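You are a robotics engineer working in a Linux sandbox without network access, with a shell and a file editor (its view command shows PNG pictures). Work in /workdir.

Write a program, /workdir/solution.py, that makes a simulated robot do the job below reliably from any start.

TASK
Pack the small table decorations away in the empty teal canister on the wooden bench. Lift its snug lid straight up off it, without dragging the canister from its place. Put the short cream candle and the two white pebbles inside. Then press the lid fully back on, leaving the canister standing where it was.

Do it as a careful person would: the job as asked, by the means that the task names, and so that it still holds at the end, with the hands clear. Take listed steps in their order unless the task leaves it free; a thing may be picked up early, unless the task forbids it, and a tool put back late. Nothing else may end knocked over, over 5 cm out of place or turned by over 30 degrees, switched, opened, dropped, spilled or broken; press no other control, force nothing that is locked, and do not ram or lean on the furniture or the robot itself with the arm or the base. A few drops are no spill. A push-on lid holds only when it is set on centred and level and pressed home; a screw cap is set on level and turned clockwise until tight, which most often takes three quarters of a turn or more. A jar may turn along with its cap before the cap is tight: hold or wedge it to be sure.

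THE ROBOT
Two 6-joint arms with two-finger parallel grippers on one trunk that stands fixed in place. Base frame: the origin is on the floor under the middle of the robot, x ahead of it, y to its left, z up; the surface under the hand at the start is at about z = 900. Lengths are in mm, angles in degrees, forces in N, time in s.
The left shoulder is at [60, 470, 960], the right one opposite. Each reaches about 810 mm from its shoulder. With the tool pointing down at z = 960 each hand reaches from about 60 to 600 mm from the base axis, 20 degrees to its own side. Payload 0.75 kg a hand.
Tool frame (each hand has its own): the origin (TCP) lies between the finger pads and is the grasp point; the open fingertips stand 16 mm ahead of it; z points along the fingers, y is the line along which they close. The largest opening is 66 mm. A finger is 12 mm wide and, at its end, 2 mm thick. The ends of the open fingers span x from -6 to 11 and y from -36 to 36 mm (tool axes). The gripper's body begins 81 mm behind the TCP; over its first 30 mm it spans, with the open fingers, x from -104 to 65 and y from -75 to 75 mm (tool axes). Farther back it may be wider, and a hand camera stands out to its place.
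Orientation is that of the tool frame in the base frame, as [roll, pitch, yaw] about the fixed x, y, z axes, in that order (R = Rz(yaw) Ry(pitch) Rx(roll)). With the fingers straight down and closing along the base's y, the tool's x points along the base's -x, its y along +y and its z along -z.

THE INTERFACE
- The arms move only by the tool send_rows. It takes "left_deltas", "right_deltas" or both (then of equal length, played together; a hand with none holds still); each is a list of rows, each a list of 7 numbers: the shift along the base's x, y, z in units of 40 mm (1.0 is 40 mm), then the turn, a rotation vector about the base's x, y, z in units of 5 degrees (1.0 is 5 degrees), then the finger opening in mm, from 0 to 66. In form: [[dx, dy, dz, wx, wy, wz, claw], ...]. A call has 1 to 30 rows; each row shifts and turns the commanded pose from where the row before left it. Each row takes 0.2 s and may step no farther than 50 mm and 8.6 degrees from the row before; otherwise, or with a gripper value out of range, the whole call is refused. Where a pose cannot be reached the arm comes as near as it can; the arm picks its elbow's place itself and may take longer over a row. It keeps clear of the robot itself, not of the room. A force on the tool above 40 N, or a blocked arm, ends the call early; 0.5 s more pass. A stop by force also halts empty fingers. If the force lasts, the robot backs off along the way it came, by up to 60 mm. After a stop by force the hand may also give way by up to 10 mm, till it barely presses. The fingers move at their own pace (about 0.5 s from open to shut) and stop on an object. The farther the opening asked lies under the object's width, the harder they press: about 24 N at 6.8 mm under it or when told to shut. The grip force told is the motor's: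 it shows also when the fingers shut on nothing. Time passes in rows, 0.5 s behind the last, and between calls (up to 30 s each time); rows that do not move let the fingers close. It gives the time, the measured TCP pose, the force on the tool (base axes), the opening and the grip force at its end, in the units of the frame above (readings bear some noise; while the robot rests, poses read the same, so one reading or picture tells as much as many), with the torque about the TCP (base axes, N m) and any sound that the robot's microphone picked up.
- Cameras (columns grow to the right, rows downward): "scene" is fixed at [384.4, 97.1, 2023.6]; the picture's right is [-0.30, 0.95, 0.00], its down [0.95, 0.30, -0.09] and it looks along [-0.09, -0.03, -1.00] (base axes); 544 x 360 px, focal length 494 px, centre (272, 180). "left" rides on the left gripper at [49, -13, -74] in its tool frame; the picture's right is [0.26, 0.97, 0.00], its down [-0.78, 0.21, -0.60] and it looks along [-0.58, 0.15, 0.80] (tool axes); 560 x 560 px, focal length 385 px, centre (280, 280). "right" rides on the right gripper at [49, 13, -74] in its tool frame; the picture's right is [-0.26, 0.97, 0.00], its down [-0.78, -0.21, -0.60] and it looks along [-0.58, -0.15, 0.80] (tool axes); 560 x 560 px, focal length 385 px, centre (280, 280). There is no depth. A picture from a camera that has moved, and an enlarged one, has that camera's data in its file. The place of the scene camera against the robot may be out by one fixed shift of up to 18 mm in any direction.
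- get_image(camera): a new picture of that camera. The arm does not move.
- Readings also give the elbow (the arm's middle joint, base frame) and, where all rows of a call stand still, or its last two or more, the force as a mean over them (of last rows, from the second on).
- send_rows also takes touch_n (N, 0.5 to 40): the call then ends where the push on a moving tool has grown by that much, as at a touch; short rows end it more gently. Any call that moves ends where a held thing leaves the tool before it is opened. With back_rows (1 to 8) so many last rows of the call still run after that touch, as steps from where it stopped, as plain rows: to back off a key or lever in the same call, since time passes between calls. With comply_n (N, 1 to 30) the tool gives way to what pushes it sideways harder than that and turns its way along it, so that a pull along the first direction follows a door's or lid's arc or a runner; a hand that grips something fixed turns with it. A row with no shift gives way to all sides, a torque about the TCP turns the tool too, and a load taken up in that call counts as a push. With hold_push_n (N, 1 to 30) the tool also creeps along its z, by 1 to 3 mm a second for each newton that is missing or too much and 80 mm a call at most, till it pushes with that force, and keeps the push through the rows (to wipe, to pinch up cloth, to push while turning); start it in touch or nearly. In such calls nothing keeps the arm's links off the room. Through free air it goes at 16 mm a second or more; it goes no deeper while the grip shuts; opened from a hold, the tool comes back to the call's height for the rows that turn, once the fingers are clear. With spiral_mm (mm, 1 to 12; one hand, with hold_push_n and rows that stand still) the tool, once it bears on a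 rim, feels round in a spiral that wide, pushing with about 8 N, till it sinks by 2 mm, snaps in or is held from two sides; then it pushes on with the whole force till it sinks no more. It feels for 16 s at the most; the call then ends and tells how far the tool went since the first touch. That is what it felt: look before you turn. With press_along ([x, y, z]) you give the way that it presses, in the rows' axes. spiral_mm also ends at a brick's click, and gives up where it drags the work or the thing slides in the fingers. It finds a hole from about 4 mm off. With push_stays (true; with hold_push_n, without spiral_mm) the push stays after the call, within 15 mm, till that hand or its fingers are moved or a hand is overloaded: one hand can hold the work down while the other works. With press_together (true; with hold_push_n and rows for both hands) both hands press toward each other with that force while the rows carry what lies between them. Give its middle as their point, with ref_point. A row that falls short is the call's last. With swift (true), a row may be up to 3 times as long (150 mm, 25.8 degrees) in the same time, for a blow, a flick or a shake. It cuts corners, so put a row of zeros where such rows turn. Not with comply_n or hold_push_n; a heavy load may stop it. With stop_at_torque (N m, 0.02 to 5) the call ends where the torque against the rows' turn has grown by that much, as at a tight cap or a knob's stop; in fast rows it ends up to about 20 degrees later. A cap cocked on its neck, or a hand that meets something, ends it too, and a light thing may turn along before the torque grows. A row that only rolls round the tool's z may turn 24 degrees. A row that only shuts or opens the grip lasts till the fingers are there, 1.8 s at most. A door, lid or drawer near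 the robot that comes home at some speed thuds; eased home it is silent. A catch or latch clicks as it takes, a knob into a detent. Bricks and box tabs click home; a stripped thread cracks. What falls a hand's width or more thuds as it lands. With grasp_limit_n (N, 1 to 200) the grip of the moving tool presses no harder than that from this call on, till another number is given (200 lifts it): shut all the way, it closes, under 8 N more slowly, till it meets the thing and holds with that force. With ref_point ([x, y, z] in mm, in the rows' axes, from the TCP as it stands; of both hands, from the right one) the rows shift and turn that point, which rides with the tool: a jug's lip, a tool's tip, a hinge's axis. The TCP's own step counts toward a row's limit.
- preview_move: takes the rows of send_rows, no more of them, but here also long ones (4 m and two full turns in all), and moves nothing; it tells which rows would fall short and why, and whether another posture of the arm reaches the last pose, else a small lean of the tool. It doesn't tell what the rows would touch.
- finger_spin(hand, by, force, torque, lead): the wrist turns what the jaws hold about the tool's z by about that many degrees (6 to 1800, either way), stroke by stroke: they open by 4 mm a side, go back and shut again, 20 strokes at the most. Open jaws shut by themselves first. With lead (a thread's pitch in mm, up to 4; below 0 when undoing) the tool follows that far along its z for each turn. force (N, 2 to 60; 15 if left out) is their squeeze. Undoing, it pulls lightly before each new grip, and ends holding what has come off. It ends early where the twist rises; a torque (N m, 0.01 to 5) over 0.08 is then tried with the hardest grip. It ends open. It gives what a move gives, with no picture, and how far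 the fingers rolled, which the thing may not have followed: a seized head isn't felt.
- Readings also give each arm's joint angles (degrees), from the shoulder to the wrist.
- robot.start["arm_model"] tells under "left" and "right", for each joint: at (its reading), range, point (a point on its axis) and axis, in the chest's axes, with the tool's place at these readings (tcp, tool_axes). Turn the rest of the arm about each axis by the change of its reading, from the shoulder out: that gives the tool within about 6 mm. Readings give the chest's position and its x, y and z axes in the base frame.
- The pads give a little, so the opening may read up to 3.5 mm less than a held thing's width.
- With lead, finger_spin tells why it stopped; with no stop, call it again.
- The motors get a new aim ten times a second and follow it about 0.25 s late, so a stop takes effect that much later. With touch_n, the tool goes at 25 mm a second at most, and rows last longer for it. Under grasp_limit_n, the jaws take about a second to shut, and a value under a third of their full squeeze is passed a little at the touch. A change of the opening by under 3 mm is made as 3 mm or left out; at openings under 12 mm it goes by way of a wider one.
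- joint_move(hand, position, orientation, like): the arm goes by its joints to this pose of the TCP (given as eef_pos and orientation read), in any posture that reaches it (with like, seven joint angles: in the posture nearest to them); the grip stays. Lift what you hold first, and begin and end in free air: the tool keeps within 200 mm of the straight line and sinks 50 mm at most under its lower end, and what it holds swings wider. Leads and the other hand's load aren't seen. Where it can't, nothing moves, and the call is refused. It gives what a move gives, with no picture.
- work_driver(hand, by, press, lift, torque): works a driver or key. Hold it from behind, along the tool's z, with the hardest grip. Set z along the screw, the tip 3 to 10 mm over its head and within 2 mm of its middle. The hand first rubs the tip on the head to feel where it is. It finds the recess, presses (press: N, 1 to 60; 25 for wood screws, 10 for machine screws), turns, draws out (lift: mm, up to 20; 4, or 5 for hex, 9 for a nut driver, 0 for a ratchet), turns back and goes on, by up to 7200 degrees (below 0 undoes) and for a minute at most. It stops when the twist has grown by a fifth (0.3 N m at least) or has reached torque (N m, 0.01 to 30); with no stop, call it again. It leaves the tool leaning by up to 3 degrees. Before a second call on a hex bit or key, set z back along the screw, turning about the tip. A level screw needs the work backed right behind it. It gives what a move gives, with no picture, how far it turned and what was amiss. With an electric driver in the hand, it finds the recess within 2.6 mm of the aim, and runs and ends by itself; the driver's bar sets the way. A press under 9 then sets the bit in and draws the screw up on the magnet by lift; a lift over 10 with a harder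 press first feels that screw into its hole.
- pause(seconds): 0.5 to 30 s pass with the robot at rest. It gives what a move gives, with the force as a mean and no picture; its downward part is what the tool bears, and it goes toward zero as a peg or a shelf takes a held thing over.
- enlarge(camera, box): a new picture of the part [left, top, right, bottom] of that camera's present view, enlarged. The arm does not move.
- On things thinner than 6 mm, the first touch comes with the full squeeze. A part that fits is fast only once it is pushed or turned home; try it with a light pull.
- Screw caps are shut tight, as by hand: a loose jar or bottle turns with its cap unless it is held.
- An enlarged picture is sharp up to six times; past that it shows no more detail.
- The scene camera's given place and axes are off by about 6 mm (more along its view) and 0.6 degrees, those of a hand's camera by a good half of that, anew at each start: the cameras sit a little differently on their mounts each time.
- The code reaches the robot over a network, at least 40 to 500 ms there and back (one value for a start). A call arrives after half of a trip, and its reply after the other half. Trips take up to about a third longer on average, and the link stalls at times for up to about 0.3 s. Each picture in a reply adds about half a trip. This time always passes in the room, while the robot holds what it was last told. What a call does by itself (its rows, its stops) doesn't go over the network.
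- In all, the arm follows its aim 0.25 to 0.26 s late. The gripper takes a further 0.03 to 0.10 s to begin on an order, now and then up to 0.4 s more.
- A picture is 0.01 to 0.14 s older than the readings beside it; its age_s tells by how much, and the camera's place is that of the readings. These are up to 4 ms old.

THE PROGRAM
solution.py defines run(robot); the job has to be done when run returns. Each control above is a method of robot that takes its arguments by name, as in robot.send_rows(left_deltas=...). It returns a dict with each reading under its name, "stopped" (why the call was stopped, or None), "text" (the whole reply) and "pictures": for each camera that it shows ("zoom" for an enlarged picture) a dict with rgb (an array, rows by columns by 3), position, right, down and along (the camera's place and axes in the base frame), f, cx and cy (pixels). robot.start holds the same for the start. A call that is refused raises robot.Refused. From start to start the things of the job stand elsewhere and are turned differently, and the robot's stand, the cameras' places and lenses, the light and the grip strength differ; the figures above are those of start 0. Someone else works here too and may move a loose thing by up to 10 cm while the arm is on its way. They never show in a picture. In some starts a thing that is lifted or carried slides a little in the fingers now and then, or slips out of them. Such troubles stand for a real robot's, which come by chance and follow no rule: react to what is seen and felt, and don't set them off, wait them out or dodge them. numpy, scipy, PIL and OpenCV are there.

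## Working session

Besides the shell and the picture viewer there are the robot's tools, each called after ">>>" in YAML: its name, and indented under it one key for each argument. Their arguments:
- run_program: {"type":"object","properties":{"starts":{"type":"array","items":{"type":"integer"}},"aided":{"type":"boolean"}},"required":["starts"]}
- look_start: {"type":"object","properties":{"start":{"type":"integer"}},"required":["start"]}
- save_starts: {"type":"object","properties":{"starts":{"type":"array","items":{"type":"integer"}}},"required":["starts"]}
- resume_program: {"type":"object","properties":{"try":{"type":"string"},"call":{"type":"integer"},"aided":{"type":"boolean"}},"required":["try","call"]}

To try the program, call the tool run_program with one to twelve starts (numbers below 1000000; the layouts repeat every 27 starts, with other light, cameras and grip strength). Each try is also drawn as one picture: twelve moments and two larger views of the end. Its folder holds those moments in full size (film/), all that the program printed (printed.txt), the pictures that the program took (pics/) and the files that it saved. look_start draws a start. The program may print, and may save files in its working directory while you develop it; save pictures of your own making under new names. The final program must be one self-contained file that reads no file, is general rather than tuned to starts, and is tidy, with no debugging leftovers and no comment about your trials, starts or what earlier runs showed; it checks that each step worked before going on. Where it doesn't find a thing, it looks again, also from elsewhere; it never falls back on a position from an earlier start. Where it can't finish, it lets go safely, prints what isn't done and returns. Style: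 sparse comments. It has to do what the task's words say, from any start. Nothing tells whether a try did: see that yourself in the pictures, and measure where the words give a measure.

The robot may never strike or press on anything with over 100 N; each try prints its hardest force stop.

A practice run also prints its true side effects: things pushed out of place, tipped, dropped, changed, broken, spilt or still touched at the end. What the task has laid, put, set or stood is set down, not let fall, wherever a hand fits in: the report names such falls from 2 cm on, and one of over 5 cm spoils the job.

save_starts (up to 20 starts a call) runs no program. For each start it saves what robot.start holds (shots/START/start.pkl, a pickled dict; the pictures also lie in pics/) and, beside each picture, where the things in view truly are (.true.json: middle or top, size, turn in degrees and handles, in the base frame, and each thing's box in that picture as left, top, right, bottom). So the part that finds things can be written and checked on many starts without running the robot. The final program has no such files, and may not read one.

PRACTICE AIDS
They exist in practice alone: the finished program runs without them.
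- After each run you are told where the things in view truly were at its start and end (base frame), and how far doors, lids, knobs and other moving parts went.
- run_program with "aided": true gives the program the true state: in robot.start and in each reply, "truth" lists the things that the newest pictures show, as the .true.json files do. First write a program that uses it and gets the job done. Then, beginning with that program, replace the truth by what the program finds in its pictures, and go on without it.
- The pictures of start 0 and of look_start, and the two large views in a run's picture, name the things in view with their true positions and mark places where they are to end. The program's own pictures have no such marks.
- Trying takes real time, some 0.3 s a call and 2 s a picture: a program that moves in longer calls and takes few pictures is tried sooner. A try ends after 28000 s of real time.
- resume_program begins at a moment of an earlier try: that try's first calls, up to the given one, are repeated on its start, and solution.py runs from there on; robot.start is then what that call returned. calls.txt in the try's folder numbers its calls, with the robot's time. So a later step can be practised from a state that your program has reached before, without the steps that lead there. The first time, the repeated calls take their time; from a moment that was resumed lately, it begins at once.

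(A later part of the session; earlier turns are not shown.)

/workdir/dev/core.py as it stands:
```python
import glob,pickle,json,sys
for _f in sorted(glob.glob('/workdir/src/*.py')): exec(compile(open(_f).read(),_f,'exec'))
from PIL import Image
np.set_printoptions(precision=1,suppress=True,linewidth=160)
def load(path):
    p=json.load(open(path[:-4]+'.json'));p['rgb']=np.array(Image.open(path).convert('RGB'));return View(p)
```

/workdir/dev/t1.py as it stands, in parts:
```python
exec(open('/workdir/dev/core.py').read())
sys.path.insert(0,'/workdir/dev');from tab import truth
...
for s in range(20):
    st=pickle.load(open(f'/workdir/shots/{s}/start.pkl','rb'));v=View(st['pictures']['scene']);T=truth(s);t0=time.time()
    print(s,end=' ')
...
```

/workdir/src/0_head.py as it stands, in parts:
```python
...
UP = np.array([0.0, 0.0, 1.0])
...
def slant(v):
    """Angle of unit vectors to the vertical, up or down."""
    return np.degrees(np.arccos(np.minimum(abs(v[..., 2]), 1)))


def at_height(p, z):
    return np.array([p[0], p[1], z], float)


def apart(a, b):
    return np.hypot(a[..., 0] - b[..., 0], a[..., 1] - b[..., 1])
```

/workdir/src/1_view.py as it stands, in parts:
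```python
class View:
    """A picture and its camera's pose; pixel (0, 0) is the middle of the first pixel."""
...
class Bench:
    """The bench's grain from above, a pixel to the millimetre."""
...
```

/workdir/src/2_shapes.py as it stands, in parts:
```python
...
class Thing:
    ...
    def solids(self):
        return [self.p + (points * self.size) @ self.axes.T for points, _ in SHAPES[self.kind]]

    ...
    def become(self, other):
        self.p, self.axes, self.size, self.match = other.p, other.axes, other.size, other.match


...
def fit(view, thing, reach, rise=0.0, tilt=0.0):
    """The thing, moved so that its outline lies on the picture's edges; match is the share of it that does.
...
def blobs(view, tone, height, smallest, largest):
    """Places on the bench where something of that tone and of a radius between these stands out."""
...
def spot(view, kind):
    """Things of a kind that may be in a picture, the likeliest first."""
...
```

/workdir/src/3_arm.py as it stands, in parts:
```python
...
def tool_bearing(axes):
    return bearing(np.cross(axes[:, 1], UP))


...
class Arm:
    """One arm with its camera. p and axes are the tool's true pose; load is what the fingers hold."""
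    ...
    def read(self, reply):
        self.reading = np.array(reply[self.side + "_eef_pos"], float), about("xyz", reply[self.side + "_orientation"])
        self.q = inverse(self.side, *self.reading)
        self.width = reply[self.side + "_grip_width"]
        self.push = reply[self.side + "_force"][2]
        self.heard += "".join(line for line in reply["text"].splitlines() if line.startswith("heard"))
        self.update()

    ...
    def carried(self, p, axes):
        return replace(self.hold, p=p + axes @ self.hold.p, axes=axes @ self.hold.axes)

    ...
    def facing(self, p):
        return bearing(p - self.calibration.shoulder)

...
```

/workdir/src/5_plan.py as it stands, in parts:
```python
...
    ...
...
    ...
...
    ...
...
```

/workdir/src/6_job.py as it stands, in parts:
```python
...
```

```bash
        wrist = (p - axes[..., 2] * HAND)[..., None, :]
        under = wrist + UNDER_WRIST @ about("z", self.facing(wrist.reshape(-1, 3).mean(0))).T
        return np.concatenate([p[..., None, :] + own @ axes.swapaxes(-1, -2), under], -2)

    def line(self, start, end, step=18.0):
        """Poses from one to the other; the wrist turns the way that keeps it off its stop."""
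        shift, spin = end[0] - start[0], rotvec(end[1] @ start[1].T)
        rolls = [inverse(self.side, start[0] + shift * k, turn(spin * k) @ start[1])[5] for k in (0, 0.5, 1)]
        if abs(np.diff(rolls)).max() > 180:
            spin *= 1 - 360 / norm(spin)
        count = int(np.ceil(max(norm(shift) / step, norm(spin) / 5, 1)))
        return [(start[0] + shift * k, turn(spin * k) @ start[1]) for k in np.arange(1, count + 1) / count]

    def drive(self, aims, rest=0):
        """Sends rows that take the joints' aim from the first of these through the others."""
        poses, rows = [forward(self.side, aim) for aim in aims], []
        for (a, a_axes), (b, b_axes) in zip(poses, poses[1:]):
            shift, spin = b - a, rotvec(b_axes @ a_axes.T)
            count = int(max(norm(shift) / 45, norm(spin) / 8.3)) + 1
            rows += [np.r_[shift / 40 / count, spin / 5 / count, self.grip].tolist()] * count
        rows += [[0.0] * 6 + [self.grip]] * rest
        for k in range(0, len(rows), 30):
            reply = self.robot.send_rows(**{self.side + "_deltas": rows[k:k + 30]})
            self.read(reply)
            if reply["stopped"]:
                self.slack, self.strain = np.zeros(6), np.zeros(6)
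                break
        else:
            lead = aims[-1] - SAG - self.q
            self.slack = np.clip(lead, -PLAY, PLAY)
            self.strain += lead - self.slack
        if self.load and self.width < 8:
            kind, self.load = self.load.kind, None
            raise Setback(f"the {kind} slipped out of the fingers")
        if reply["stopped"]:
            raise Setback(f"the {self.side} arm was stopped: {reply['stopped']}")

    def follow(self, path, fine=False):
        """Runs through true poses; each joint's aim leads by its play."""
        q, slack = self.q, self.slack
        aims = [q + SAG + slack]
        for pose in path:
            goal = inverse(self.side, *self.calibration.as_read(*pose))
            moving, lead = abs(goal - q) * LEVER > 0.25, np.sign(goal - q) * PLAY
            slack = np.where(moving, lead + fine * 0.15 * (slack - lead), slack)
            q = np.where(moving, goal, q)
            aims.append(q + SAG + slack)
        self.drive(aims)

    def move(self, p, axes, step=18.0, within=None):
        self.follow(self.line((self.p, self.axes), (p, axes), step))
        for _ in range(5 if within else 0):
            if norm(self.p - p) > within:
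                self.follow([(p, axes)], fine=True)

    def lower(self, p, axes, step=6.0, firmness=11.0):
        """Goes down to p bit by bit; tells whether it got there without meeting something."""
        pushes, self.strain = [], np.zeros(6)
        for pose in self.line((self.p, self.axes), (p, axes), step) + [(p, axes)] * 2:
            if self.p[2] < p[2] + 0.8:
                break
            self.follow([pose])
            pushes.append(self.push)
            if self.push > np.median(pushes[:3]) + firmness and self.p[2] > pose[0][2] + 1.5:
                self.relax()
                return False
        return True

    def relax(self):
        """Takes back the push that has built up against something."""
        self.drive([self.q + SAG + self.slack + self.strain, self.q + SAG])
        self.strain = np.zeros(6)

    def set_grip(self, width):
        self.grip = float(min(width, OPEN))
        self.drive([self.q + SAG + self.slack], rest=3)

    def release(self, width):
        self.load = None
        self.set_grip(width)
E
cat > src/4_scene.py <<'E'


class Overhead:
    """The scene camera."""

    def __init__(self, robot):
        self.robot, self.shift = robot, np.zeros(3)
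        self.whole = View(robot.start["pictures"]["scene"])

    def placed(self, picture):
        return View(picture, picture["position"] + self.shift)

    def look(self):
        self.whole = self.placed(self.robot.get_image(camera="scene")["pictures"]["scene"])
        return self.whole

    def enlarged(self, middle, times):
        size = np.array(self.whole.rgb.shape[1::-1])
        box = np.round(size / times)
        corner = np.clip(np.round(middle - box / 2), 0, size - box)
        reply = self.robot.enlarge(camera="scene", box=[int(v) for v in np.r_[corner, corner + box]])
        return self.placed(reply["pictures"]["zoom"])

    def close_up(self, thing):
        uv = self.whole.project(thing.points())
        times = self.whole.rgb.shape[0] / (np.ptp(uv, axis=0).max() + 30)
        return self.enlarged((uv.min(0) + uv.max(0)) / 2, np.clip(times, 1, 6))

    def set_height(self):
        """Corrects the camera's height by how large the lid looks on the shut canister."""
        for lid in spot(self.look(), "lid")[:1]:
            lid = fit(self.close_up(lid), lid, 8, rise=25)
            off = BENCH_Z + LID_SEAT - lid.p[2]
            if lid.match > 0.5 and abs(off) < 45:
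                self.shift[2] = off
                self.whole = self.placed(self.whole.picture)

    def tiles(self, times=2.7):
        """Enlarged pictures that show all of the bench that the hands work on."""
        points = np.array(list(product(range(270, 640, 20), range(-480, 460, 20), [BENCH_Z])))
        uv = self.whole.project(points[self.whole.sees(points)])
        size = np.array(self.whole.rgb.shape[1::-1])
        box = size / times
        middles = np.array(list(product(*np.linspace(box / 2, size - box / 2, 21).T)))
        shown = np.all(abs(np.clip(uv, 6, size - 7) - middles[:, None]) < box / 2 - 4, axis=-1)
        views = []
        while shown.sum(1).max() > 0.01 * len(uv):
            best = shown.sum(1).argmax()
            views.append(self.enlarged(middles[best], times))
            shown &= ~shown[best]
        return views
E
cat > src/5_plan.py <<'E'


CLUTTER_HEIGHT = 45.0


@dataclass
class Choice:
    cost: float
    p: np.ndarray
    axes: np.ndarray


def cheapest(costs, places, axes):
    best = np.argmin(costs)
    return Choice(costs[best], places[best], axes[best])


def shortfall(gap, wanted):
    return np.maximum(wanted - gap, 0) ** 2


def gap_to(points, thing, hollow=False):
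    """The least distance from each set of points to an upright cylinder round the thing, or to its wall."""
    own = thing.points()
    side = apart(points, thing.p) - apart(own, thing.p).max()
    if hollow:
        side = abs(side + 1) - 1
    over = points[..., 2] - own[:, 2].max()
    return np.where((side > 0) & (over > 0), np.hypot(side, over), np.maximum(side, over)).min(-1)


class Planner:
    """Chooses grasps, places and ways that keep the hands clear of the things and of the clutter."""

    def __init__(self, bench, view, things):
        self.things = things
        wood = is_wood(cv2.GaussianBlur(bench.rgb, (0, 0), 1.5)).astype(np.uint8)
        for thing in things:
            shadow = view.on_level(view.project(thing.points()), BENCH_Z)[:, :2] - bench.CORNER
            corners = cv2.convexHull(shadow[:, ::-1].astype(np.int32))
            cv2.fillConvexPoly(wood, corners, 1)
            cv2.polylines(wood, [corners], True, 1, 16)
        _, parts, sizes, _ = cv2.connectedComponentsWithStats(opened(closed(wood, 3), 8))
        free = parts == 1 + sizes[1:, cv2.CC_STAT_AREA].argmax()
        front = int(np.median(free[:, free.any(0)].argmax(0)))
        free[:front] = False
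        self.room = cv2.distanceTransform(free.astype(np.uint8), cv2.DIST_L2, 5)
        free[:front + 120] = True
        self.clutter = cv2.distanceTransform(free.astype(np.uint8), cv2.DIST_L2, 5)

    @staticmethod
    def at(grid, points):
        cells = np.clip(points[..., :2] - Bench.CORNER, 0, np.array(Bench.SHAPE) - 1).astype(int)
        return grid[cells[..., 0], cells[..., 1]]

    def gap(self, points, *ignored):
        gaps = [gap_to(points, thing) for thing in self.things if thing not in ignored]
        return np.min(gaps + [np.full(points.shape[:-2], 100.0)], axis=0)

    def clutter_gap(self, points):
        return np.maximum(self.at(self.clutter, points), points[..., 2] - BENCH_Z - CLUTTER_HEIGHT).min(-1)

    def crowding(self, arm, p, axes, width, *ignored):
        """The cost of what is near the hand in these poses and on its way to them."""
        points = arm.body(p, axes, width)
        points = np.concatenate([points, points - 25 * axes[:, None, :, 2], points - 50 * axes[:, None, :, 2]], 1)
        gap = self.gap(points, *ignored)
        return np.where(gap < 3, np.inf, shortfall(gap, 16) / 15 + shortfall(self.clutter_gap(points), 10) / 8)

    def grasp(self, arm, thing, lean, least=-15.0, like=None):
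        """The best way to take a thing, with the hand leaning by about lean and turned much as in like."""
        swings, leans = np.array(list(product(range(-90, 91, 10), np.arange(least, 47.5, 5.0)))).T
        axes = tool_axes(arm.facing(thing.p) + swings, leans)
        p = thing.grip_point() - axes @ (FINGERTIP - UP * GRIP_DEPTH)
        spans = np.ptp(thing.solids()[-1] @ axes[..., 1].T, axis=0)
        costs = (leans - lean) ** 2 / 100 + (swings / 70) ** 2 + (spans - spans.min()) / 2.5
        if like is not None:
            costs += 0.7 * (np.linalg.norm(rotvec(axes @ like.T), axis=1) > 9)
        good = arm.reaches(p + UP * (30 if thing.kind == "lid" else 5), axes) & (spans < OPEN - 10)
        costs[~good] = np.inf
        if good.any():
            costs[good] += self.crowding(arm, p[good], axes[good], min(spans.min() + 26, OPEN), thing)
        return cheapest(costs, p, axes)

    def place(self, arm, near, worth):
        """Where and how to set the load down. worth gives the cost of leaving it as a given thing."""
        thing, best = arm.load, Choice(np.inf, arm.p, arm.axes)
        radius = apart(arm.carried(np.zeros(3), arm.levelled(0)).points(), arm.levelled(0) @ arm.hold.p).max()
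        swings = np.arange(-60, 61, 20)
        for site in near + np.array(list(product(range(-200, 201, 20), range(-200, 201, 20), [0]))):
            room = self.at(self.room, site) - radius
            if room < 12 or self.gap(at_height(site, BENCH_Z)[None], thing) < radius + 22:
                continue
            axes = turn(swings[:, None] * UP) @ arm.levelled(arm.facing(site))
            foot = (arm.hold.points() @ axes[0, 2]).min()
            p = at_height(site, 0) - axes @ arm.hold.p * [1, 1, 0] + UP * (BENCH_Z - foot)
            costs = np.where(arm.reaches(p + UP * 10, axes), (swings / 70) ** 2 + shortfall(room, 60) / 600, np.inf)
            if costs.min() < best.cost:
                costs += self.crowding(arm, p, axes, arm.width + 18, thing)
            for k in np.flatnonzero(costs < best.cost):
                cost = costs[k] + worth(arm.carried(p[k], axes[k]))
                if cost < best.cost:
                    best = Choice(cost, p[k], axes[k])
        return best

    def way_in(self, arm, canister, candle):
        """The deepest pose in the canister in which the fingers can let go: the candle to one side, a pebble away from it."""
        facing = arm.facing(canister.p)
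        swings, leans, depths = np.array(list(product(range(-90, 91, 15), range(0, 41, 4), range(20, 70, 2)))).T
        axes = tool_axes(facing + swings, leans)
        p = canister.p + UP * CAN_HEIGHT + axes[..., 2] * (depths - FINGERTIP[2])[:, None] - 1.5 * axes[..., 0]
        middles = p + axes @ arm.hold.p
        costs = (middles[:, 2] - BENCH_Z) / 8 + (swings / 90) ** 2
        if arm.load.kind == "candle":
            askew = slant(axes @ arm.hold.axes @ arm.plumb)
            costs += askew ** 2 / 25 - abs((middles - canister.p) @ heading(facing + 90)) / 5
        elif candle:
            costs += shortfall(apart(middles, candle.p), 44) / 80
        good = arm.reaches(p, axes)
        good[good] = gap_to(arm.body(p[good], axes[good], arm.width + 7), canister, hollow=True) > 2
        return cheapest(np.where(good, costs, np.inf), p, axes)

    def route(self, arm, p, axes):
        """The lowest way to a pose that keeps clear."""
        def gaps(poses):
            points = arm.body(*map(np.array, zip(*poses)), max(arm.width, arm.grip))
            return np.minimum(self.gap(points, arm.load), self.clutter_gap(points))

        start, end = (arm.p, arm.axes), arm.backed(p, axes)
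        wanted, best = min(22, gaps([start, end]).min() - 2), (-np.inf, None)
        for lift in (None, 0, 30, 60, 90, 120, 150, 180):
            over = [] if lift is None else [(at_height(q, max(arm.p[2], p[2]) + lift), a) for q, a in (start, end)]
            stops = [start, *over, end]
            path = [arm.backed(*pose) for a, b in zip(stops, stops[1:]) for pose in arm.line(a, b)]
            best = max(best, (gaps(path).min(), path), key=lambda way: way[0])
            if best[0] >= wanted:
                break
        if best[0] < min(wanted, 3):
            raise Setback("there is no clear way for the hand")
        return best[1]
E
cat > src/6_job.py <<'E'


SURE = {"canister": 0.5, "lid": 0.55, "candle": 0.7, "pebble": 0.75}
# How far a hand should lean to take each kind: for the canister, and for handing it on by way of the bench.
PACKING_LEAN, RELAY_LEAN = {"candle": 27.0, "pebble": 10.0}, 25.0
AWKWARD = 6.0
SETBACKS = 10


class Job:
    def __init__(self, robot):
        self.scene = Overhead(robot)
        self.left, self.right = self.arms = Arm(robot, "left"), Arm(robot, "right")
        self.plan = self.canister = self.lid = self.candle_inside = None
        self.items, self.wanted = [], ["candle", "pebble", "pebble"]
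        self.lid_fast, self.sealed = True, False

    def do(self):
        for arm in self.arms:
            self.park(arm)
        self.scene.set_height()
        bench = Bench(self.scene.tiles())
        for arm in self.arms:
            arm.bench = bench
            arm.look()
        setbacks = 0
        while not self.sealed:
            try:
                self.survey()
                if self.covered():
                    self.uncover()
                elif self.wanted:
                    self.pack()
                else:
                    self.cover()
            except Setback as setback:
                setbacks += 1
                if setbacks > SETBACKS:
                    raise
                print(f"Trying again: {setback}.")
            self.let_go()

    def undone(self):
        return [f"a {kind} is not in the canister" for kind in self.wanted] + [
            "the lid is not pressed back on"] * (not self.sealed)

    def covered(self):
        return self.lid.p[2] > BENCH_Z + LID_SEAT / 2

    # Finding things

    def views(self):
        """Pictures of the bench: from above first, then from the hands."""
        yield self.scene.whole
        yield self.scene.look()
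        for arm, inward in ((self.left, -1), (self.right, 1)):
            for toward, distance in ((60, 430), (30, 330), (-10, 260)):
                p = at_height(SHOULDER[arm.side] + distance * heading(inward * toward), 1140)
                arm.move(*arm.backed(p, tool_axes(inward * toward)))
                yield arm.look()
            self.park(arm)

    def find(self, kind, count=1, others=()):
        """Up to count things of a kind, away from the others."""
        found = []
        for view in self.views() if count else ():
            for thing in spot(view, kind):
                if len(found) == count or any(gap_to(at_height(thing.p, BENCH_Z)[None], o) < 0 for o in [*others, *found]):
                    continue
                if view is self.scene.whole and thing.match < 0.9:
                    thing = fit(self.scene.close_up(thing), thing, 8, rise=5 * (kind == "lid"))
                if thing.match > SURE[kind]:
                    found.append(thing)
            if len(found) == count:
                break
        for arm in self.arms:
            self.park(arm)
        return found

    def survey(self):
        self.scene.look()
        self.lid = next(iter(self.find("lid")), None)
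        if not self.lid:
            raise Setback("the lid is not to be seen")
        if self.covered():
            self.canister = Thing("canister", at_height(self.lid.p, BENCH_Z))
        else:
            self.canister = next(iter(self.find("canister", others=[self.lid])), None)
        if not self.canister:
            raise Setback("the canister is not to be seen")
        things = [self.canister, self.lid]
        for kind in ("candle", "pebble"):
            things += self.find(kind, self.wanted.count(kind), things)
        self.items = things[2:]
        self.plan = self.plan or Planner(self.right.bench, self.scene.whole, things)
        self.plan.things = things

    def sight(self, arm, thing):
        """Measures a thing anew with the hand's camera; gives how far it was from where it was thought to be."""
        view = arm.look()
        if arm.load:
            view.hide(arm.load.points())
        give = 3.0 * (thing.kind in ("lid", "canister"))
        seen = fit(view, thing, 12, rise=give)
        if seen.match < SURE[thing.kind]:
            known = [other for other in self.plan.things if other is not thing and other.kind == thing.kind]
            seen = next((other for other in spot(view, thing.kind) if apart(other.p, thing.p) < 130
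                         and all(apart(other.p, k.p) > 20 for k in known)), seen)
        if seen.match < SURE[thing.kind]:
            raise Setback(f"the {thing.kind} is not where it was")
        shift = apart(seen.p, thing.p)
        thing.become(seen)
        return shift

    def sight_load(self, arm):
        """Measures how the load sits in the fingers."""
        if arm.load.kind != "pebble":
            seen = fit(arm.look(), arm.load, 8, rise=4, tilt=6)
            if seen.match > 0.6:
                arm.note_hold(seen)

    # Moving things

    def travel(self, arm, p, axes):
        arm.follow(self.plan.route(arm, p, axes))

    def park(self, arm):
        p = arm.calibration.shoulder + PARKED
        if norm(arm.p - p) > 60:
            arm.grip = OPEN
            arm.follow(self.plan.route(arm, p, tool_axes(0)) if self.plan else arm.line((arm.p, arm.axes), (p, tool_axes(0))))

    def let_go(self):
        """Sets down what is still held and takes both hands away."""
        for arm in self.arms:
            if arm.load:
                self.put_down(arm, self.plan.place(arm, arm.load.p, lambda thing: apart(thing.p, arm.load.p) / 50))
            self.park(arm)

    def pick(self, arm, thing, lean, least=-15.0):
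        arm.grip, axes, shift = OPEN, None, np.inf
        for distance in (120, 55, 55, 55, 55):
            grasp = self.plan.grasp(arm, thing, lean, least, axes)
            if grasp.cost == np.inf:
                raise Setback(f"the {arm.side} hand cannot get at the {thing.kind}")
            if shift < 5:
                break
            axes = grasp.axes
            self.travel(arm, *arm.backed(grasp.p, axes, distance))
            shift = max(self.sight(arm, thing), distance - 55)
        else:
            raise Setback(f"the {thing.kind} does not stay in place")
        p, axes = grasp.p, grasp.axes
        span = np.ptp(thing.solids()[-1] @ axes[:, 1])
        arm.grip = min(span + 22, OPEN)
        arm.move(p - 28 * axes[:, 2], axes, step=10, within=1.5)
        arrived = arm.lower(p, axes)
        if arrived or arm.p[2] < p[2] + 4:
            arm.set_grip(0)
        if not 0.6 * span < arm.width < span + 8:
            arm.set_grip(span + 22)
            arm.move(arm.p - 45 * axes[:, 2], axes)
            raise Setback(f"the fingers missed the {thing.kind}")
        off = (thing.p - arm.p) @ arm.axes[:, 1]
        arm.load, arm.plumb = thing, thing.axes.T @ UP
        arm.note_hold(replace(thing, p=thing.p - off * arm.axes[:, 1]))
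        arm.move(*arm.backed(arm.p + UP * 28, axes), step=4)

    def put_down(self, arm, place):
        if place.cost == np.inf:
            raise Setback(f"there is no room for the {arm.load.kind}")
        self.travel(arm, place.p + UP * 24, place.axes)
        site = at_height(place.p + place.axes @ arm.hold.p, 0)
        self.sight_load(arm)
        axes = arm.levelled(tool_bearing(place.axes))
        p = site - axes @ arm.hold.p * [1, 1, 0] + UP * (BENCH_Z - (arm.hold.points() @ axes[2]).min())
        arm.lower(p - UP * 1.5, axes, step=4, firmness=7)
        arm.relax()
        arm.release(arm.width + 18)
        arm.move(*arm.backed(arm.p - 45 * axes[:, 2], axes), step=10)

    # The steps of the job

    def uncover(self):
        arm = self.right
        arm.heard = ""
        self.pick(arm, self.lid, 0.0, 0.0)
        self.lid_fast = False
        aside = self.canister.p + [0, -190, 0]
        self.put_down(arm, self.plan.place(arm, aside, lambda lid: apart(lid.p, aside) / 40))

    def pack(self):
        if not self.items:
            raise Setback(f"a {self.wanted[0]} is not to be seen")

        def packing_cost(thing):
            return self.plan.grasp(self.right, thing, PACKING_LEAN[thing.kind]).cost

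        def relay_cost(thing):
            return self.plan.grasp(self.left, thing, RELAY_LEAN, 10.0).cost

        item = min(self.items, key=lambda thing: (self.wanted.index(thing.kind), min(packing_cost(thing), relay_cost(thing))))
        if packing_cost(item) > AWKWARD and relay_cost(item) < np.inf:
            self.pick(self.left, item, RELAY_LEAN, 10.0)
            self.plan.things.remove(item)
            self.put_down(self.left, self.plan.place(self.left, self.canister.p * [1, 0, 1], packing_cost))
            self.plan.things.append(item)
            self.park(self.left)
        self.pick(self.right, item, PACKING_LEAN[item.kind])
        self.put_in(self.right)

    def put_in(self, arm):
        item, canister = arm.load, self.canister
        self.sight_load(arm)
        for _ in range(4):
            way = self.plan.way_in(arm, canister, self.candle_inside)
            if way.cost == np.inf:
                raise Setback("the hand cannot get into the canister")
            under = (arm.hold.points() @ way.axes[2]).min()
            entry = at_height(canister.p - way.axes @ arm.hold.p, BENCH_Z + CAN_HEIGHT + 14 - min(under, -20))
            self.travel(arm, *arm.backed(entry, way.axes, 30))
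            if self.sight(arm, canister) < 6:
                break
        way = self.plan.way_in(arm, canister, self.candle_inside)
        entry = arm.backed(at_height(canister.p - way.axes @ arm.hold.p, entry[2]), way.axes)
        arm.move(*entry, step=10)
        halfway = arm.backed(way.p + UP * 25, way.axes)
        arm.move(*halfway, step=6, within=1.5)
        arm.lower(way.p, way.axes, step=5)
        held = arm.width
        arm.release(held + 7)
        arm.set_grip(held - 12)
        if item.kind == "candle":
            self.candle_inside = item
        self.wanted.remove(item.kind)
        self.plan.things.remove(item)
        arm.move(*halfway, step=8)
        arm.move(*entry, step=10)

    def cover(self):
        arm, canister = self.right, self.canister
        seated = Thing("lid", canister.p + UP * LID_SEAT)
        press = self.plan.grasp(arm, replace(seated, p=seated.p + UP * 5), 0.0, 0.0)
        if press.cost == np.inf:
            raise Setback("the canister is out of reach")
        lean = float(slant(press.axes[:, 2]))
        for distance in (60, 30):
            self.travel(arm, *arm.backed(press.p, press.axes, distance))
            self.sight(arm, canister)
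        self.pick(arm, self.lid, lean, lean)
        seat = canister.p + UP * LID_SEAT
        toward = tool_bearing(press.axes)
        self.travel(arm, seat + UP * 36 - arm.levelled(toward) @ arm.hold.p, arm.levelled(toward))
        for nudge in ((0, 0), (0, 0), (3, 0), (-3, 0), (0, 3), (0, -3)):
            self.sight_load(arm)
            axes = arm.levelled(toward)
            p = seat + axes @ ([*nudge, 0] - arm.hold.p)
            arm.move(p + UP * 21, axes, step=5, within=0.8)
            arm.heard = ""
            if arm.lower(p + UP * 5, axes, step=3):
                break
            arm.move(p + UP * 30, axes, step=5)
        else:
            raise Setback("the lid does not go over the rim")
        free = arm.push
        for _ in range(10):
            if "snap" in arm.heard or arm.push > free + 22:
                break
            arm.follow([(arm.p - UP * 2.5, arm.axes)])
        arm.relax()
        arm.release(OPEN)
        arm.move(*arm.backed(arm.p, axes, 45), step=8)
        if "snap" not in arm.heard or "pop" in arm.heard.split("snap")[-1]:
            raise Setback("the lid did not snap on")
        self.sight(arm, self.lid)
        self.sealed = True


def run(robot):
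    job = Job(robot)
    try:
        job.do()
    except (Setback, robot.Refused) as trouble:
        print(f"Stopped: {trouble}. Not done: {'; '.join(job.undone())}.")
        job.let_go()
E
cat > dev/dbg.py <<'E'


# ---------------- development tracing (not in the final program)
import time as _t, os as _os
np.set_printoptions(precision=1, suppress=True, linewidth=200)
_T = {'t': 0, 'n': 0}
def _wrap(cls, name, show):
    f = getattr(cls, name)
    def g(self, *a, **k):
        try:
            r = f(self, *a, **k)
        except Setback as e:
            print('   !!', name, e); raise
        s = show(self, r, *a, **k)
        if s: print('%6.1f' % _T['t'], name, s)
        return r
    setattr(cls, name, g)
def _th(t): return '%s%s %s m%.2f' % (t.kind, '~' if t.lying() else '', t.p, t.match) + (' yaw%.0f sz%s' % (bearing(t.axes[:, 0]) % 180, (t.size * [38, 27, 21])[:2]) if t.kind == 'pebble' else '')
def _ch(arm, c): return 'c%.1f p%s swing%.0f lean%.0f' % (c.cost, c.p, tool_bearing(c.axes) - arm.facing(c.p), slant(c.axes[:, 2]) * np.sign(c.axes[2, 0] * -1 + 1e-9))
_rd = Arm.read
def _read(self, reply):
    _T['t'] = reply['time']; _T['reply'] = reply
    _rd(self, reply)
    h = [l for l in reply['text'].splitlines() if l.startswith('heard')]
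    if h or reply['stopped']: print('%6.1f' % _T['t'], '   >>', h, reply['stopped'] or '', 'p', self.p, 'w', self.width)
    if 'pushes' in _T: _T['pushes'].append('%.1f/%.0f' % (self.p[2], self.push))
Arm.read = _read
_lw = Arm.lower
def _lower(self, p, axes, **k):
    _T['pushes'] = []
    try: r = _lw(self, p, axes, **k)
    finally: print('%6.1f' % _T['t'], '   lower to', p, 'off', self.p - p, ' '.join(_T.pop('pushes')))
    return r
Arm.lower = _lower
def _draw(view, t, name):
    im = view.rgb.copy(); im[view.clear == 0] = im[view.clear == 0] // 2 + np.array([0, 0, 70], np.uint8)
    for s in t.solids():
        cv2.polylines(im, [np.round(np.clip(silhouette(view, s)[0], -3000, 3000) * 16).astype(np.int32)], True, (255, 0, 255), 1, cv2.LINE_AA, 4)
    _T['n'] += 1
    cv2.putText(im, '%s %.2f t%.0f' % (t.kind, t.match, _T['t']), (5, 30), 0, 0.6, (255, 0, 0), 2)
    cv2.imwrite('fit%03d_%s.jpg' % (_T['n'], name), im[..., ::-1])
    import pickle
    pickle.dump((view.picture['f'], view.picture['cx'], view.picture['cy'], cv2.imencode('.png', view.rgb)[1], view.position, view.axes, np.packbits(view.clear), t.kind, t.p, t.axes, t.size), open('fit%03d.pkl' % _T['n'], 'wb'))
_lk = Arm.look
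def _look(self):
    p, n = self.p.copy(), self.calibration.sightings
    v = _lk(self); _T['view'] = v
    _T['look'] = 'reg%s' % (self.p - p) if self.calibration.sightings > n else 'NOREG'
    return v
Arm.look = _look
_sg = Job.sight
def _sight(self, arm, thing):
    p = thing.p.copy()
    try: return _sg(self, arm, thing)
    finally:
        _draw(_T['view'], thing, thing.kind); print('%6.1f' % _T['t'], '  sight#%d' % _T['n'], arm.side, _th(thing), 'd', thing.p - p, _T['look'])
Job.sight = _sight
_sl = Job.sight_load
def _sight_load(self, arm):
    t = arm.load; p, a = t.p.copy(), t.axes.copy(); h = arm.hold
    _sl(self, arm)
    if t.kind != 'pebble':
        _draw(_T['view'], t, 'held'); print('%6.1f' % _T['t'], '  held#%d' % _T['n'], _th(t), 'dhold', arm.hold.p - h.p, 'tilt', rotvec(arm.hold.axes @ h.axes.T), 'SAME' if arm.hold is h else '', _T['look'])
Job.sight_load = _sight_load
_wrap(Job, 'survey', lambda s, r: ' | '.join(_th(t) for t in s.plan.things))
_wrap(Job, 'pick', lambda s, r, arm, thing, *a: '%s %s w%.1f %s' % (arm.side, thing.kind, arm.width, _ch(arm, Choice(0, arm.p, arm.axes))))
_wrap(Planner, 'place', lambda s, r, arm, *a: _ch(arm, r))
_wrap(Planner, 'way_in', lambda s, r, arm, can, c: _ch(arm, r) + ' item%s' % (arm.carried(r.p, r.axes).p - can.p))
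_wrap(Overhead, 'set_height', lambda s, r: str(s.shift))
_wrap(Arm, 'set_grip', lambda s, r, w: '%.0f -> %.1f z%.1f' % (w, s.width, s.p[2]))
_run = run
def run(robot):
    t0 = _t.process_time()
    _run(robot)
    print('END t', _T['t'], 'cpu %.0f' % (_t.process_time() - t0))
E
cat > dev/mk.sh <<'E'
#!/bin/sh
cd /workdir; if [ "$1" = final ]; then cat src/*.py > solution.py; else cat src/*.py dev/dbg.py > solution.py; fi; python3 -c "import ast;ast.parse(open('solution.py').read())"; wc -l solution.py
E
chmod +x dev/mk.sh; dev/mk.sh; python3 -c "
import pickle;s=pickle.load(open('/workdir/shots/0/start.pkl','rb'));print(s.keys())"
```

```text
1174 solution.py
dict_keys(['stopped', 'text', 'time', 'left_eef_pos', 'left_orientation', 'left_force', 'left_torque', 'left_grip_width', 'left_finger_force', 'left_joint angles', 'left_elbow', 'right_eef_pos', 'right_orientation', 'right_force', 'right_torque', 'right_grip_width', 'right_finger_force', 'right_joint angles', 'right_elbow', 'chest position', 'chest axes', 'pictures', 'arm_model'])
```

```bash
cd /workdir; cat > dev/t2.py <<'E'
exec(open('/workdir/dev/core.py').read())
import time
class Rb: pass
def ch(arm, c): return 'c%.1f sw%.0f l%.0f' % (c.cost, (tool_bearing(c.axes) - arm.facing(c.p)+180)%360-180, slant(c.axes[:, 2]) * np.sign(c.axes[2, 0] * -1 + 1e-9))
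def take(arm,t,g):
    arm.p,arm.axes=g.p,g.axes;arm.load=t;arm.plumb=t.axes.T@UP
    arm.hold=replace(t,p=arm.axes.T@(t.p-arm.p),axes=arm.axes.T@t.axes);arm.width=np.ptp(t.solids()[-1]@g.axes[:,1])-1
def put(arm,c):
    arm.load.become(arm.carried(c.p,c.axes));arm.load=None
ims=[]
for s in map(int,sys.argv[1:]) if len(sys.argv)>1 else range(20):
    rb=Rb();rb.start=pickle.load(open(f'/workdir/shots/{s}/start.pkl','rb'));v=View(rb.start['pictures']['scene']);t0=time.time()
    B=Bench([v]);L,R=Arm(rb,'left'),Arm(rb,'right')
    lid=spot(v,'lid')[0];can=Thing('canister',at_height(lid.p,900));items=spot(v,'candle')[:1]+spot(v,'pebble')[:2]
    P=Planner(B,v,[can,lid]+items)
    im=B.rgb.copy();im[P.room==0]//=2;im[P.clutter==0,2]=200
    g=P.grasp(R,lid,0,0);take(R,lid,g);aside=can.p+[0,-190,0];c=P.place(R,aside,lambda l:apart(l.p,aside)/40);put(R,c)
    print(s,'can',can.p[:2],'m%.2f'%lid.match,'lid',ch(R,g),'->',(lid.p-can.p)[:2],ch(R,c))
    cv2.circle(im,(int(lid.p[1]+640),int(lid.p[0]-200)),56,(0,255,255),2);inside=None
    for t in items:
        pc=lambda t:P.grasp(R,t,PACKING_LEAN[t.kind]).cost
        o='   %s %s direct %.1f'%(t.kind,t.p[:2],pc(t))
        if pc(t)>AWKWARD:
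            g=P.grasp(L,t,RELAY_LEAN,10.);o+=' | L '+ch(L,g)
            if g.cost<np.inf:
                take(L,t,g);P.things.remove(t);c=P.place(L,can.p*[1,0,1],pc);put(L,c);P.things.append(t);o+=' -> %s %s'%(t.p[:2],ch(L,c))
                cv2.circle(im,(int(t.p[1]+640),int(t.p[0]-200)),20,(255,0,255),2)
        g=P.grasp(R,t,PACKING_LEAN[t.kind]);take(R,t,g);w=P.way_in(R,can,inside);put(R,w);P.things.remove(t)
        o+=' | R '+ch(R,g)+' w%.0f | in '%R.width+ch(R,w)+' %s'%(t.p-can.p)
        if t.kind=='candle':inside=t
        else:o+=' d%.0f'%apart(t.p,inside.p)
        print(o)
    print('   %.1fs'%(time.time()-t0));ims.append(cv2.resize(im,None,fx=.33,fy=.33,interpolation=cv2.INTER_AREA))
while len(ims)%4:ims.append(ims[0]*0)
Image.fromarray(np.vstack([np.hstack(ims[k:k+4]) for k in range(0,len(ims),4)])).save('/workdir/dev/v.png')
E
python3 dev/t2.py
```

```text
Traceback (most recent call last):
  File "/workdir/dev/t2.py", line 14, in <module>
    lid=spot(v,'lid')[0];can=Thing('canister',at_height(lid.p,900));items=spot(v,'candle')[:1]+spot(v,'pebble')[:2]
        ~~~~~~~~~~~~~^^^
IndexError: list index out of range
```

View /workdir/dev/v.png

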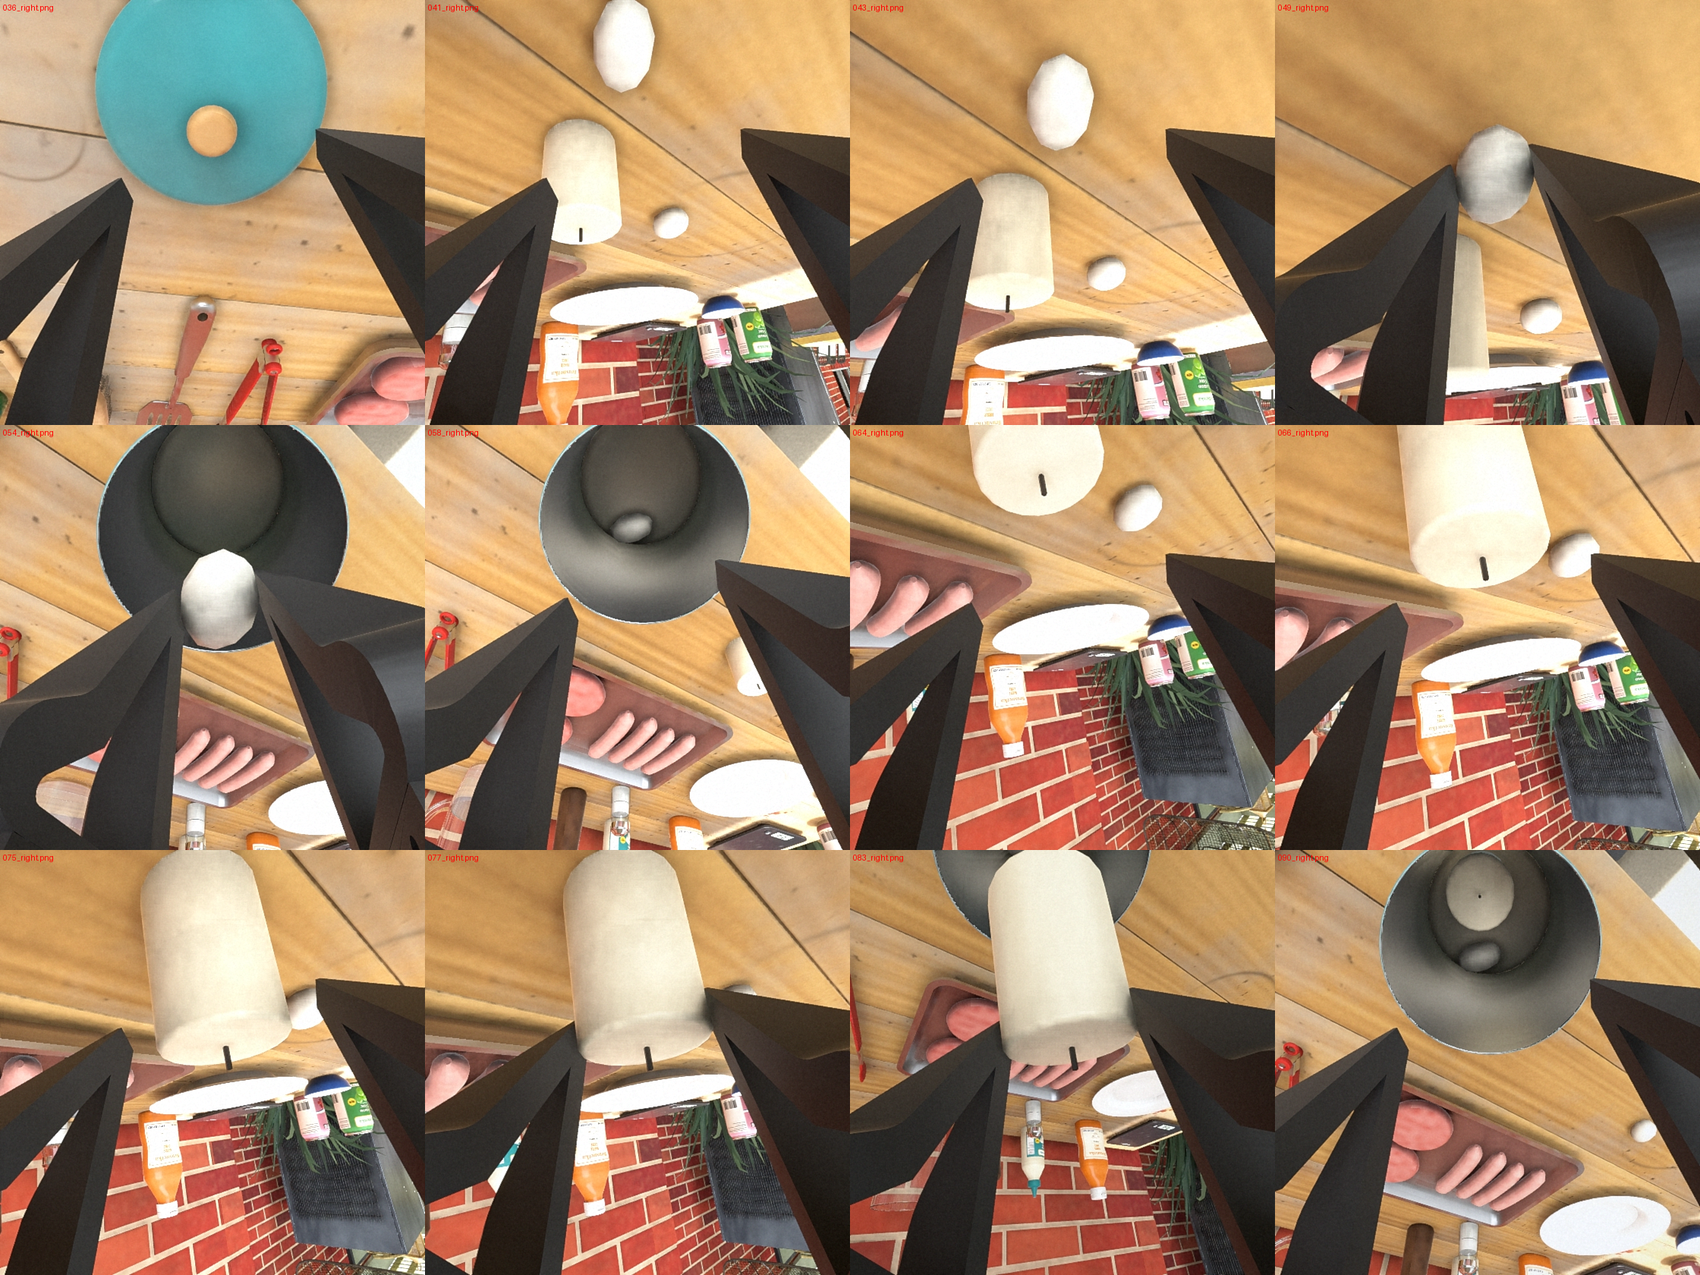

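```bash
cd /workdir; cat > dev/t3.py <<'E'
exec(open('/workdir/dev/core.py').read())
for s in (0,1,9,10,16):
    v=View(pickle.load(open(f'/workdir/shots/{s}/start.pkl','rb'))['pictures']['scene'])
    for p in blobs(v,cool,100,33,90)[:2]:
        c=fit(v,Thing('canister',at_height(p,900)),35);l=fit(v,Thing('lid',c.p+UP*121),14,rise=5);l2=fit(v,Thing('lid',at_height(p,1021)),14,rise=5)
        print(s,p,c.p,c.match,l.p,l.match,l2.p,l2.match)
E
python3 dev/t3.py
```

```text
0 [ 220.  330. 1000.] [200.5 338.8 900. ] 0.1 [ 214.3  337.6 1018.8] 0.03076923076923077 [ 214.9  321.3 1016.8] 0.038461538461538464
0 [ 220.  111. 1000.] [198.4 123.1 900. ] 0.1 [ 212.4  113.4 1016.2] 0.038461538461538464 [ 213.   113.3 1018.6] 0.03076923076923077
1 [ 697.  261. 1000.] [697.7 274.5 900. ] 0.1724137931034483 [ 697.7  274.5 1021. ] 0.0 [ 697.  261. 1021.] 0.0
1 [ 295. -471. 1000.] [ 278.3 -491.4  900. ] 0.2698412698412698 [ 276.5 -491.  1021.7] 0.1643835616438356 [ 276.9 -469.8 1019.7] 0.13253012048192772
9 [ 697.  354. 1000.] [686.  394.8 900. ] 0.2 [ 686.2  388.3 1024.4] 0.1 [ 697.  354. 1021.] 0.0
9 [ 697. -258. 1000.] [ 665.1 -239.4  900. ] 0.1 [ 686.7 -237.8  958.9] 0.038461538461538464 [ 731.1 -242.5  890.3] 0.09230769230769231
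10 [ 697.  399. 1000.] [656.9 399.2 900. ] 0.2289156626506024 [ 632.5  369.4 1058.9] 0.13392857142857142 [ 714.8  407.5 1007.4] 0.06172839506172839
10 [ 220.  486. 1000.] [221.  485.2 900. ] 0.02 [ 229.6  478.5 1020.4] 0.06923076923076923 [ 221.6  452.6 1066. ] 0.05384615384615385
16 [ 331.  -27. 1000.] [342.9 -54.7 900. ] 0.95 [347.4 -66.8 984.3] 0.7692307692307693 [347.2 -64.6 873.3] 0.38461538461538464
16 [ 697.  294. 1000.] [624.4 263.3 900. ] 0.23 [ 620.1  267.2 1025.2] 0.1076923076923077 [ 684.   299.3 1016.3] 0.009900990099009901
```

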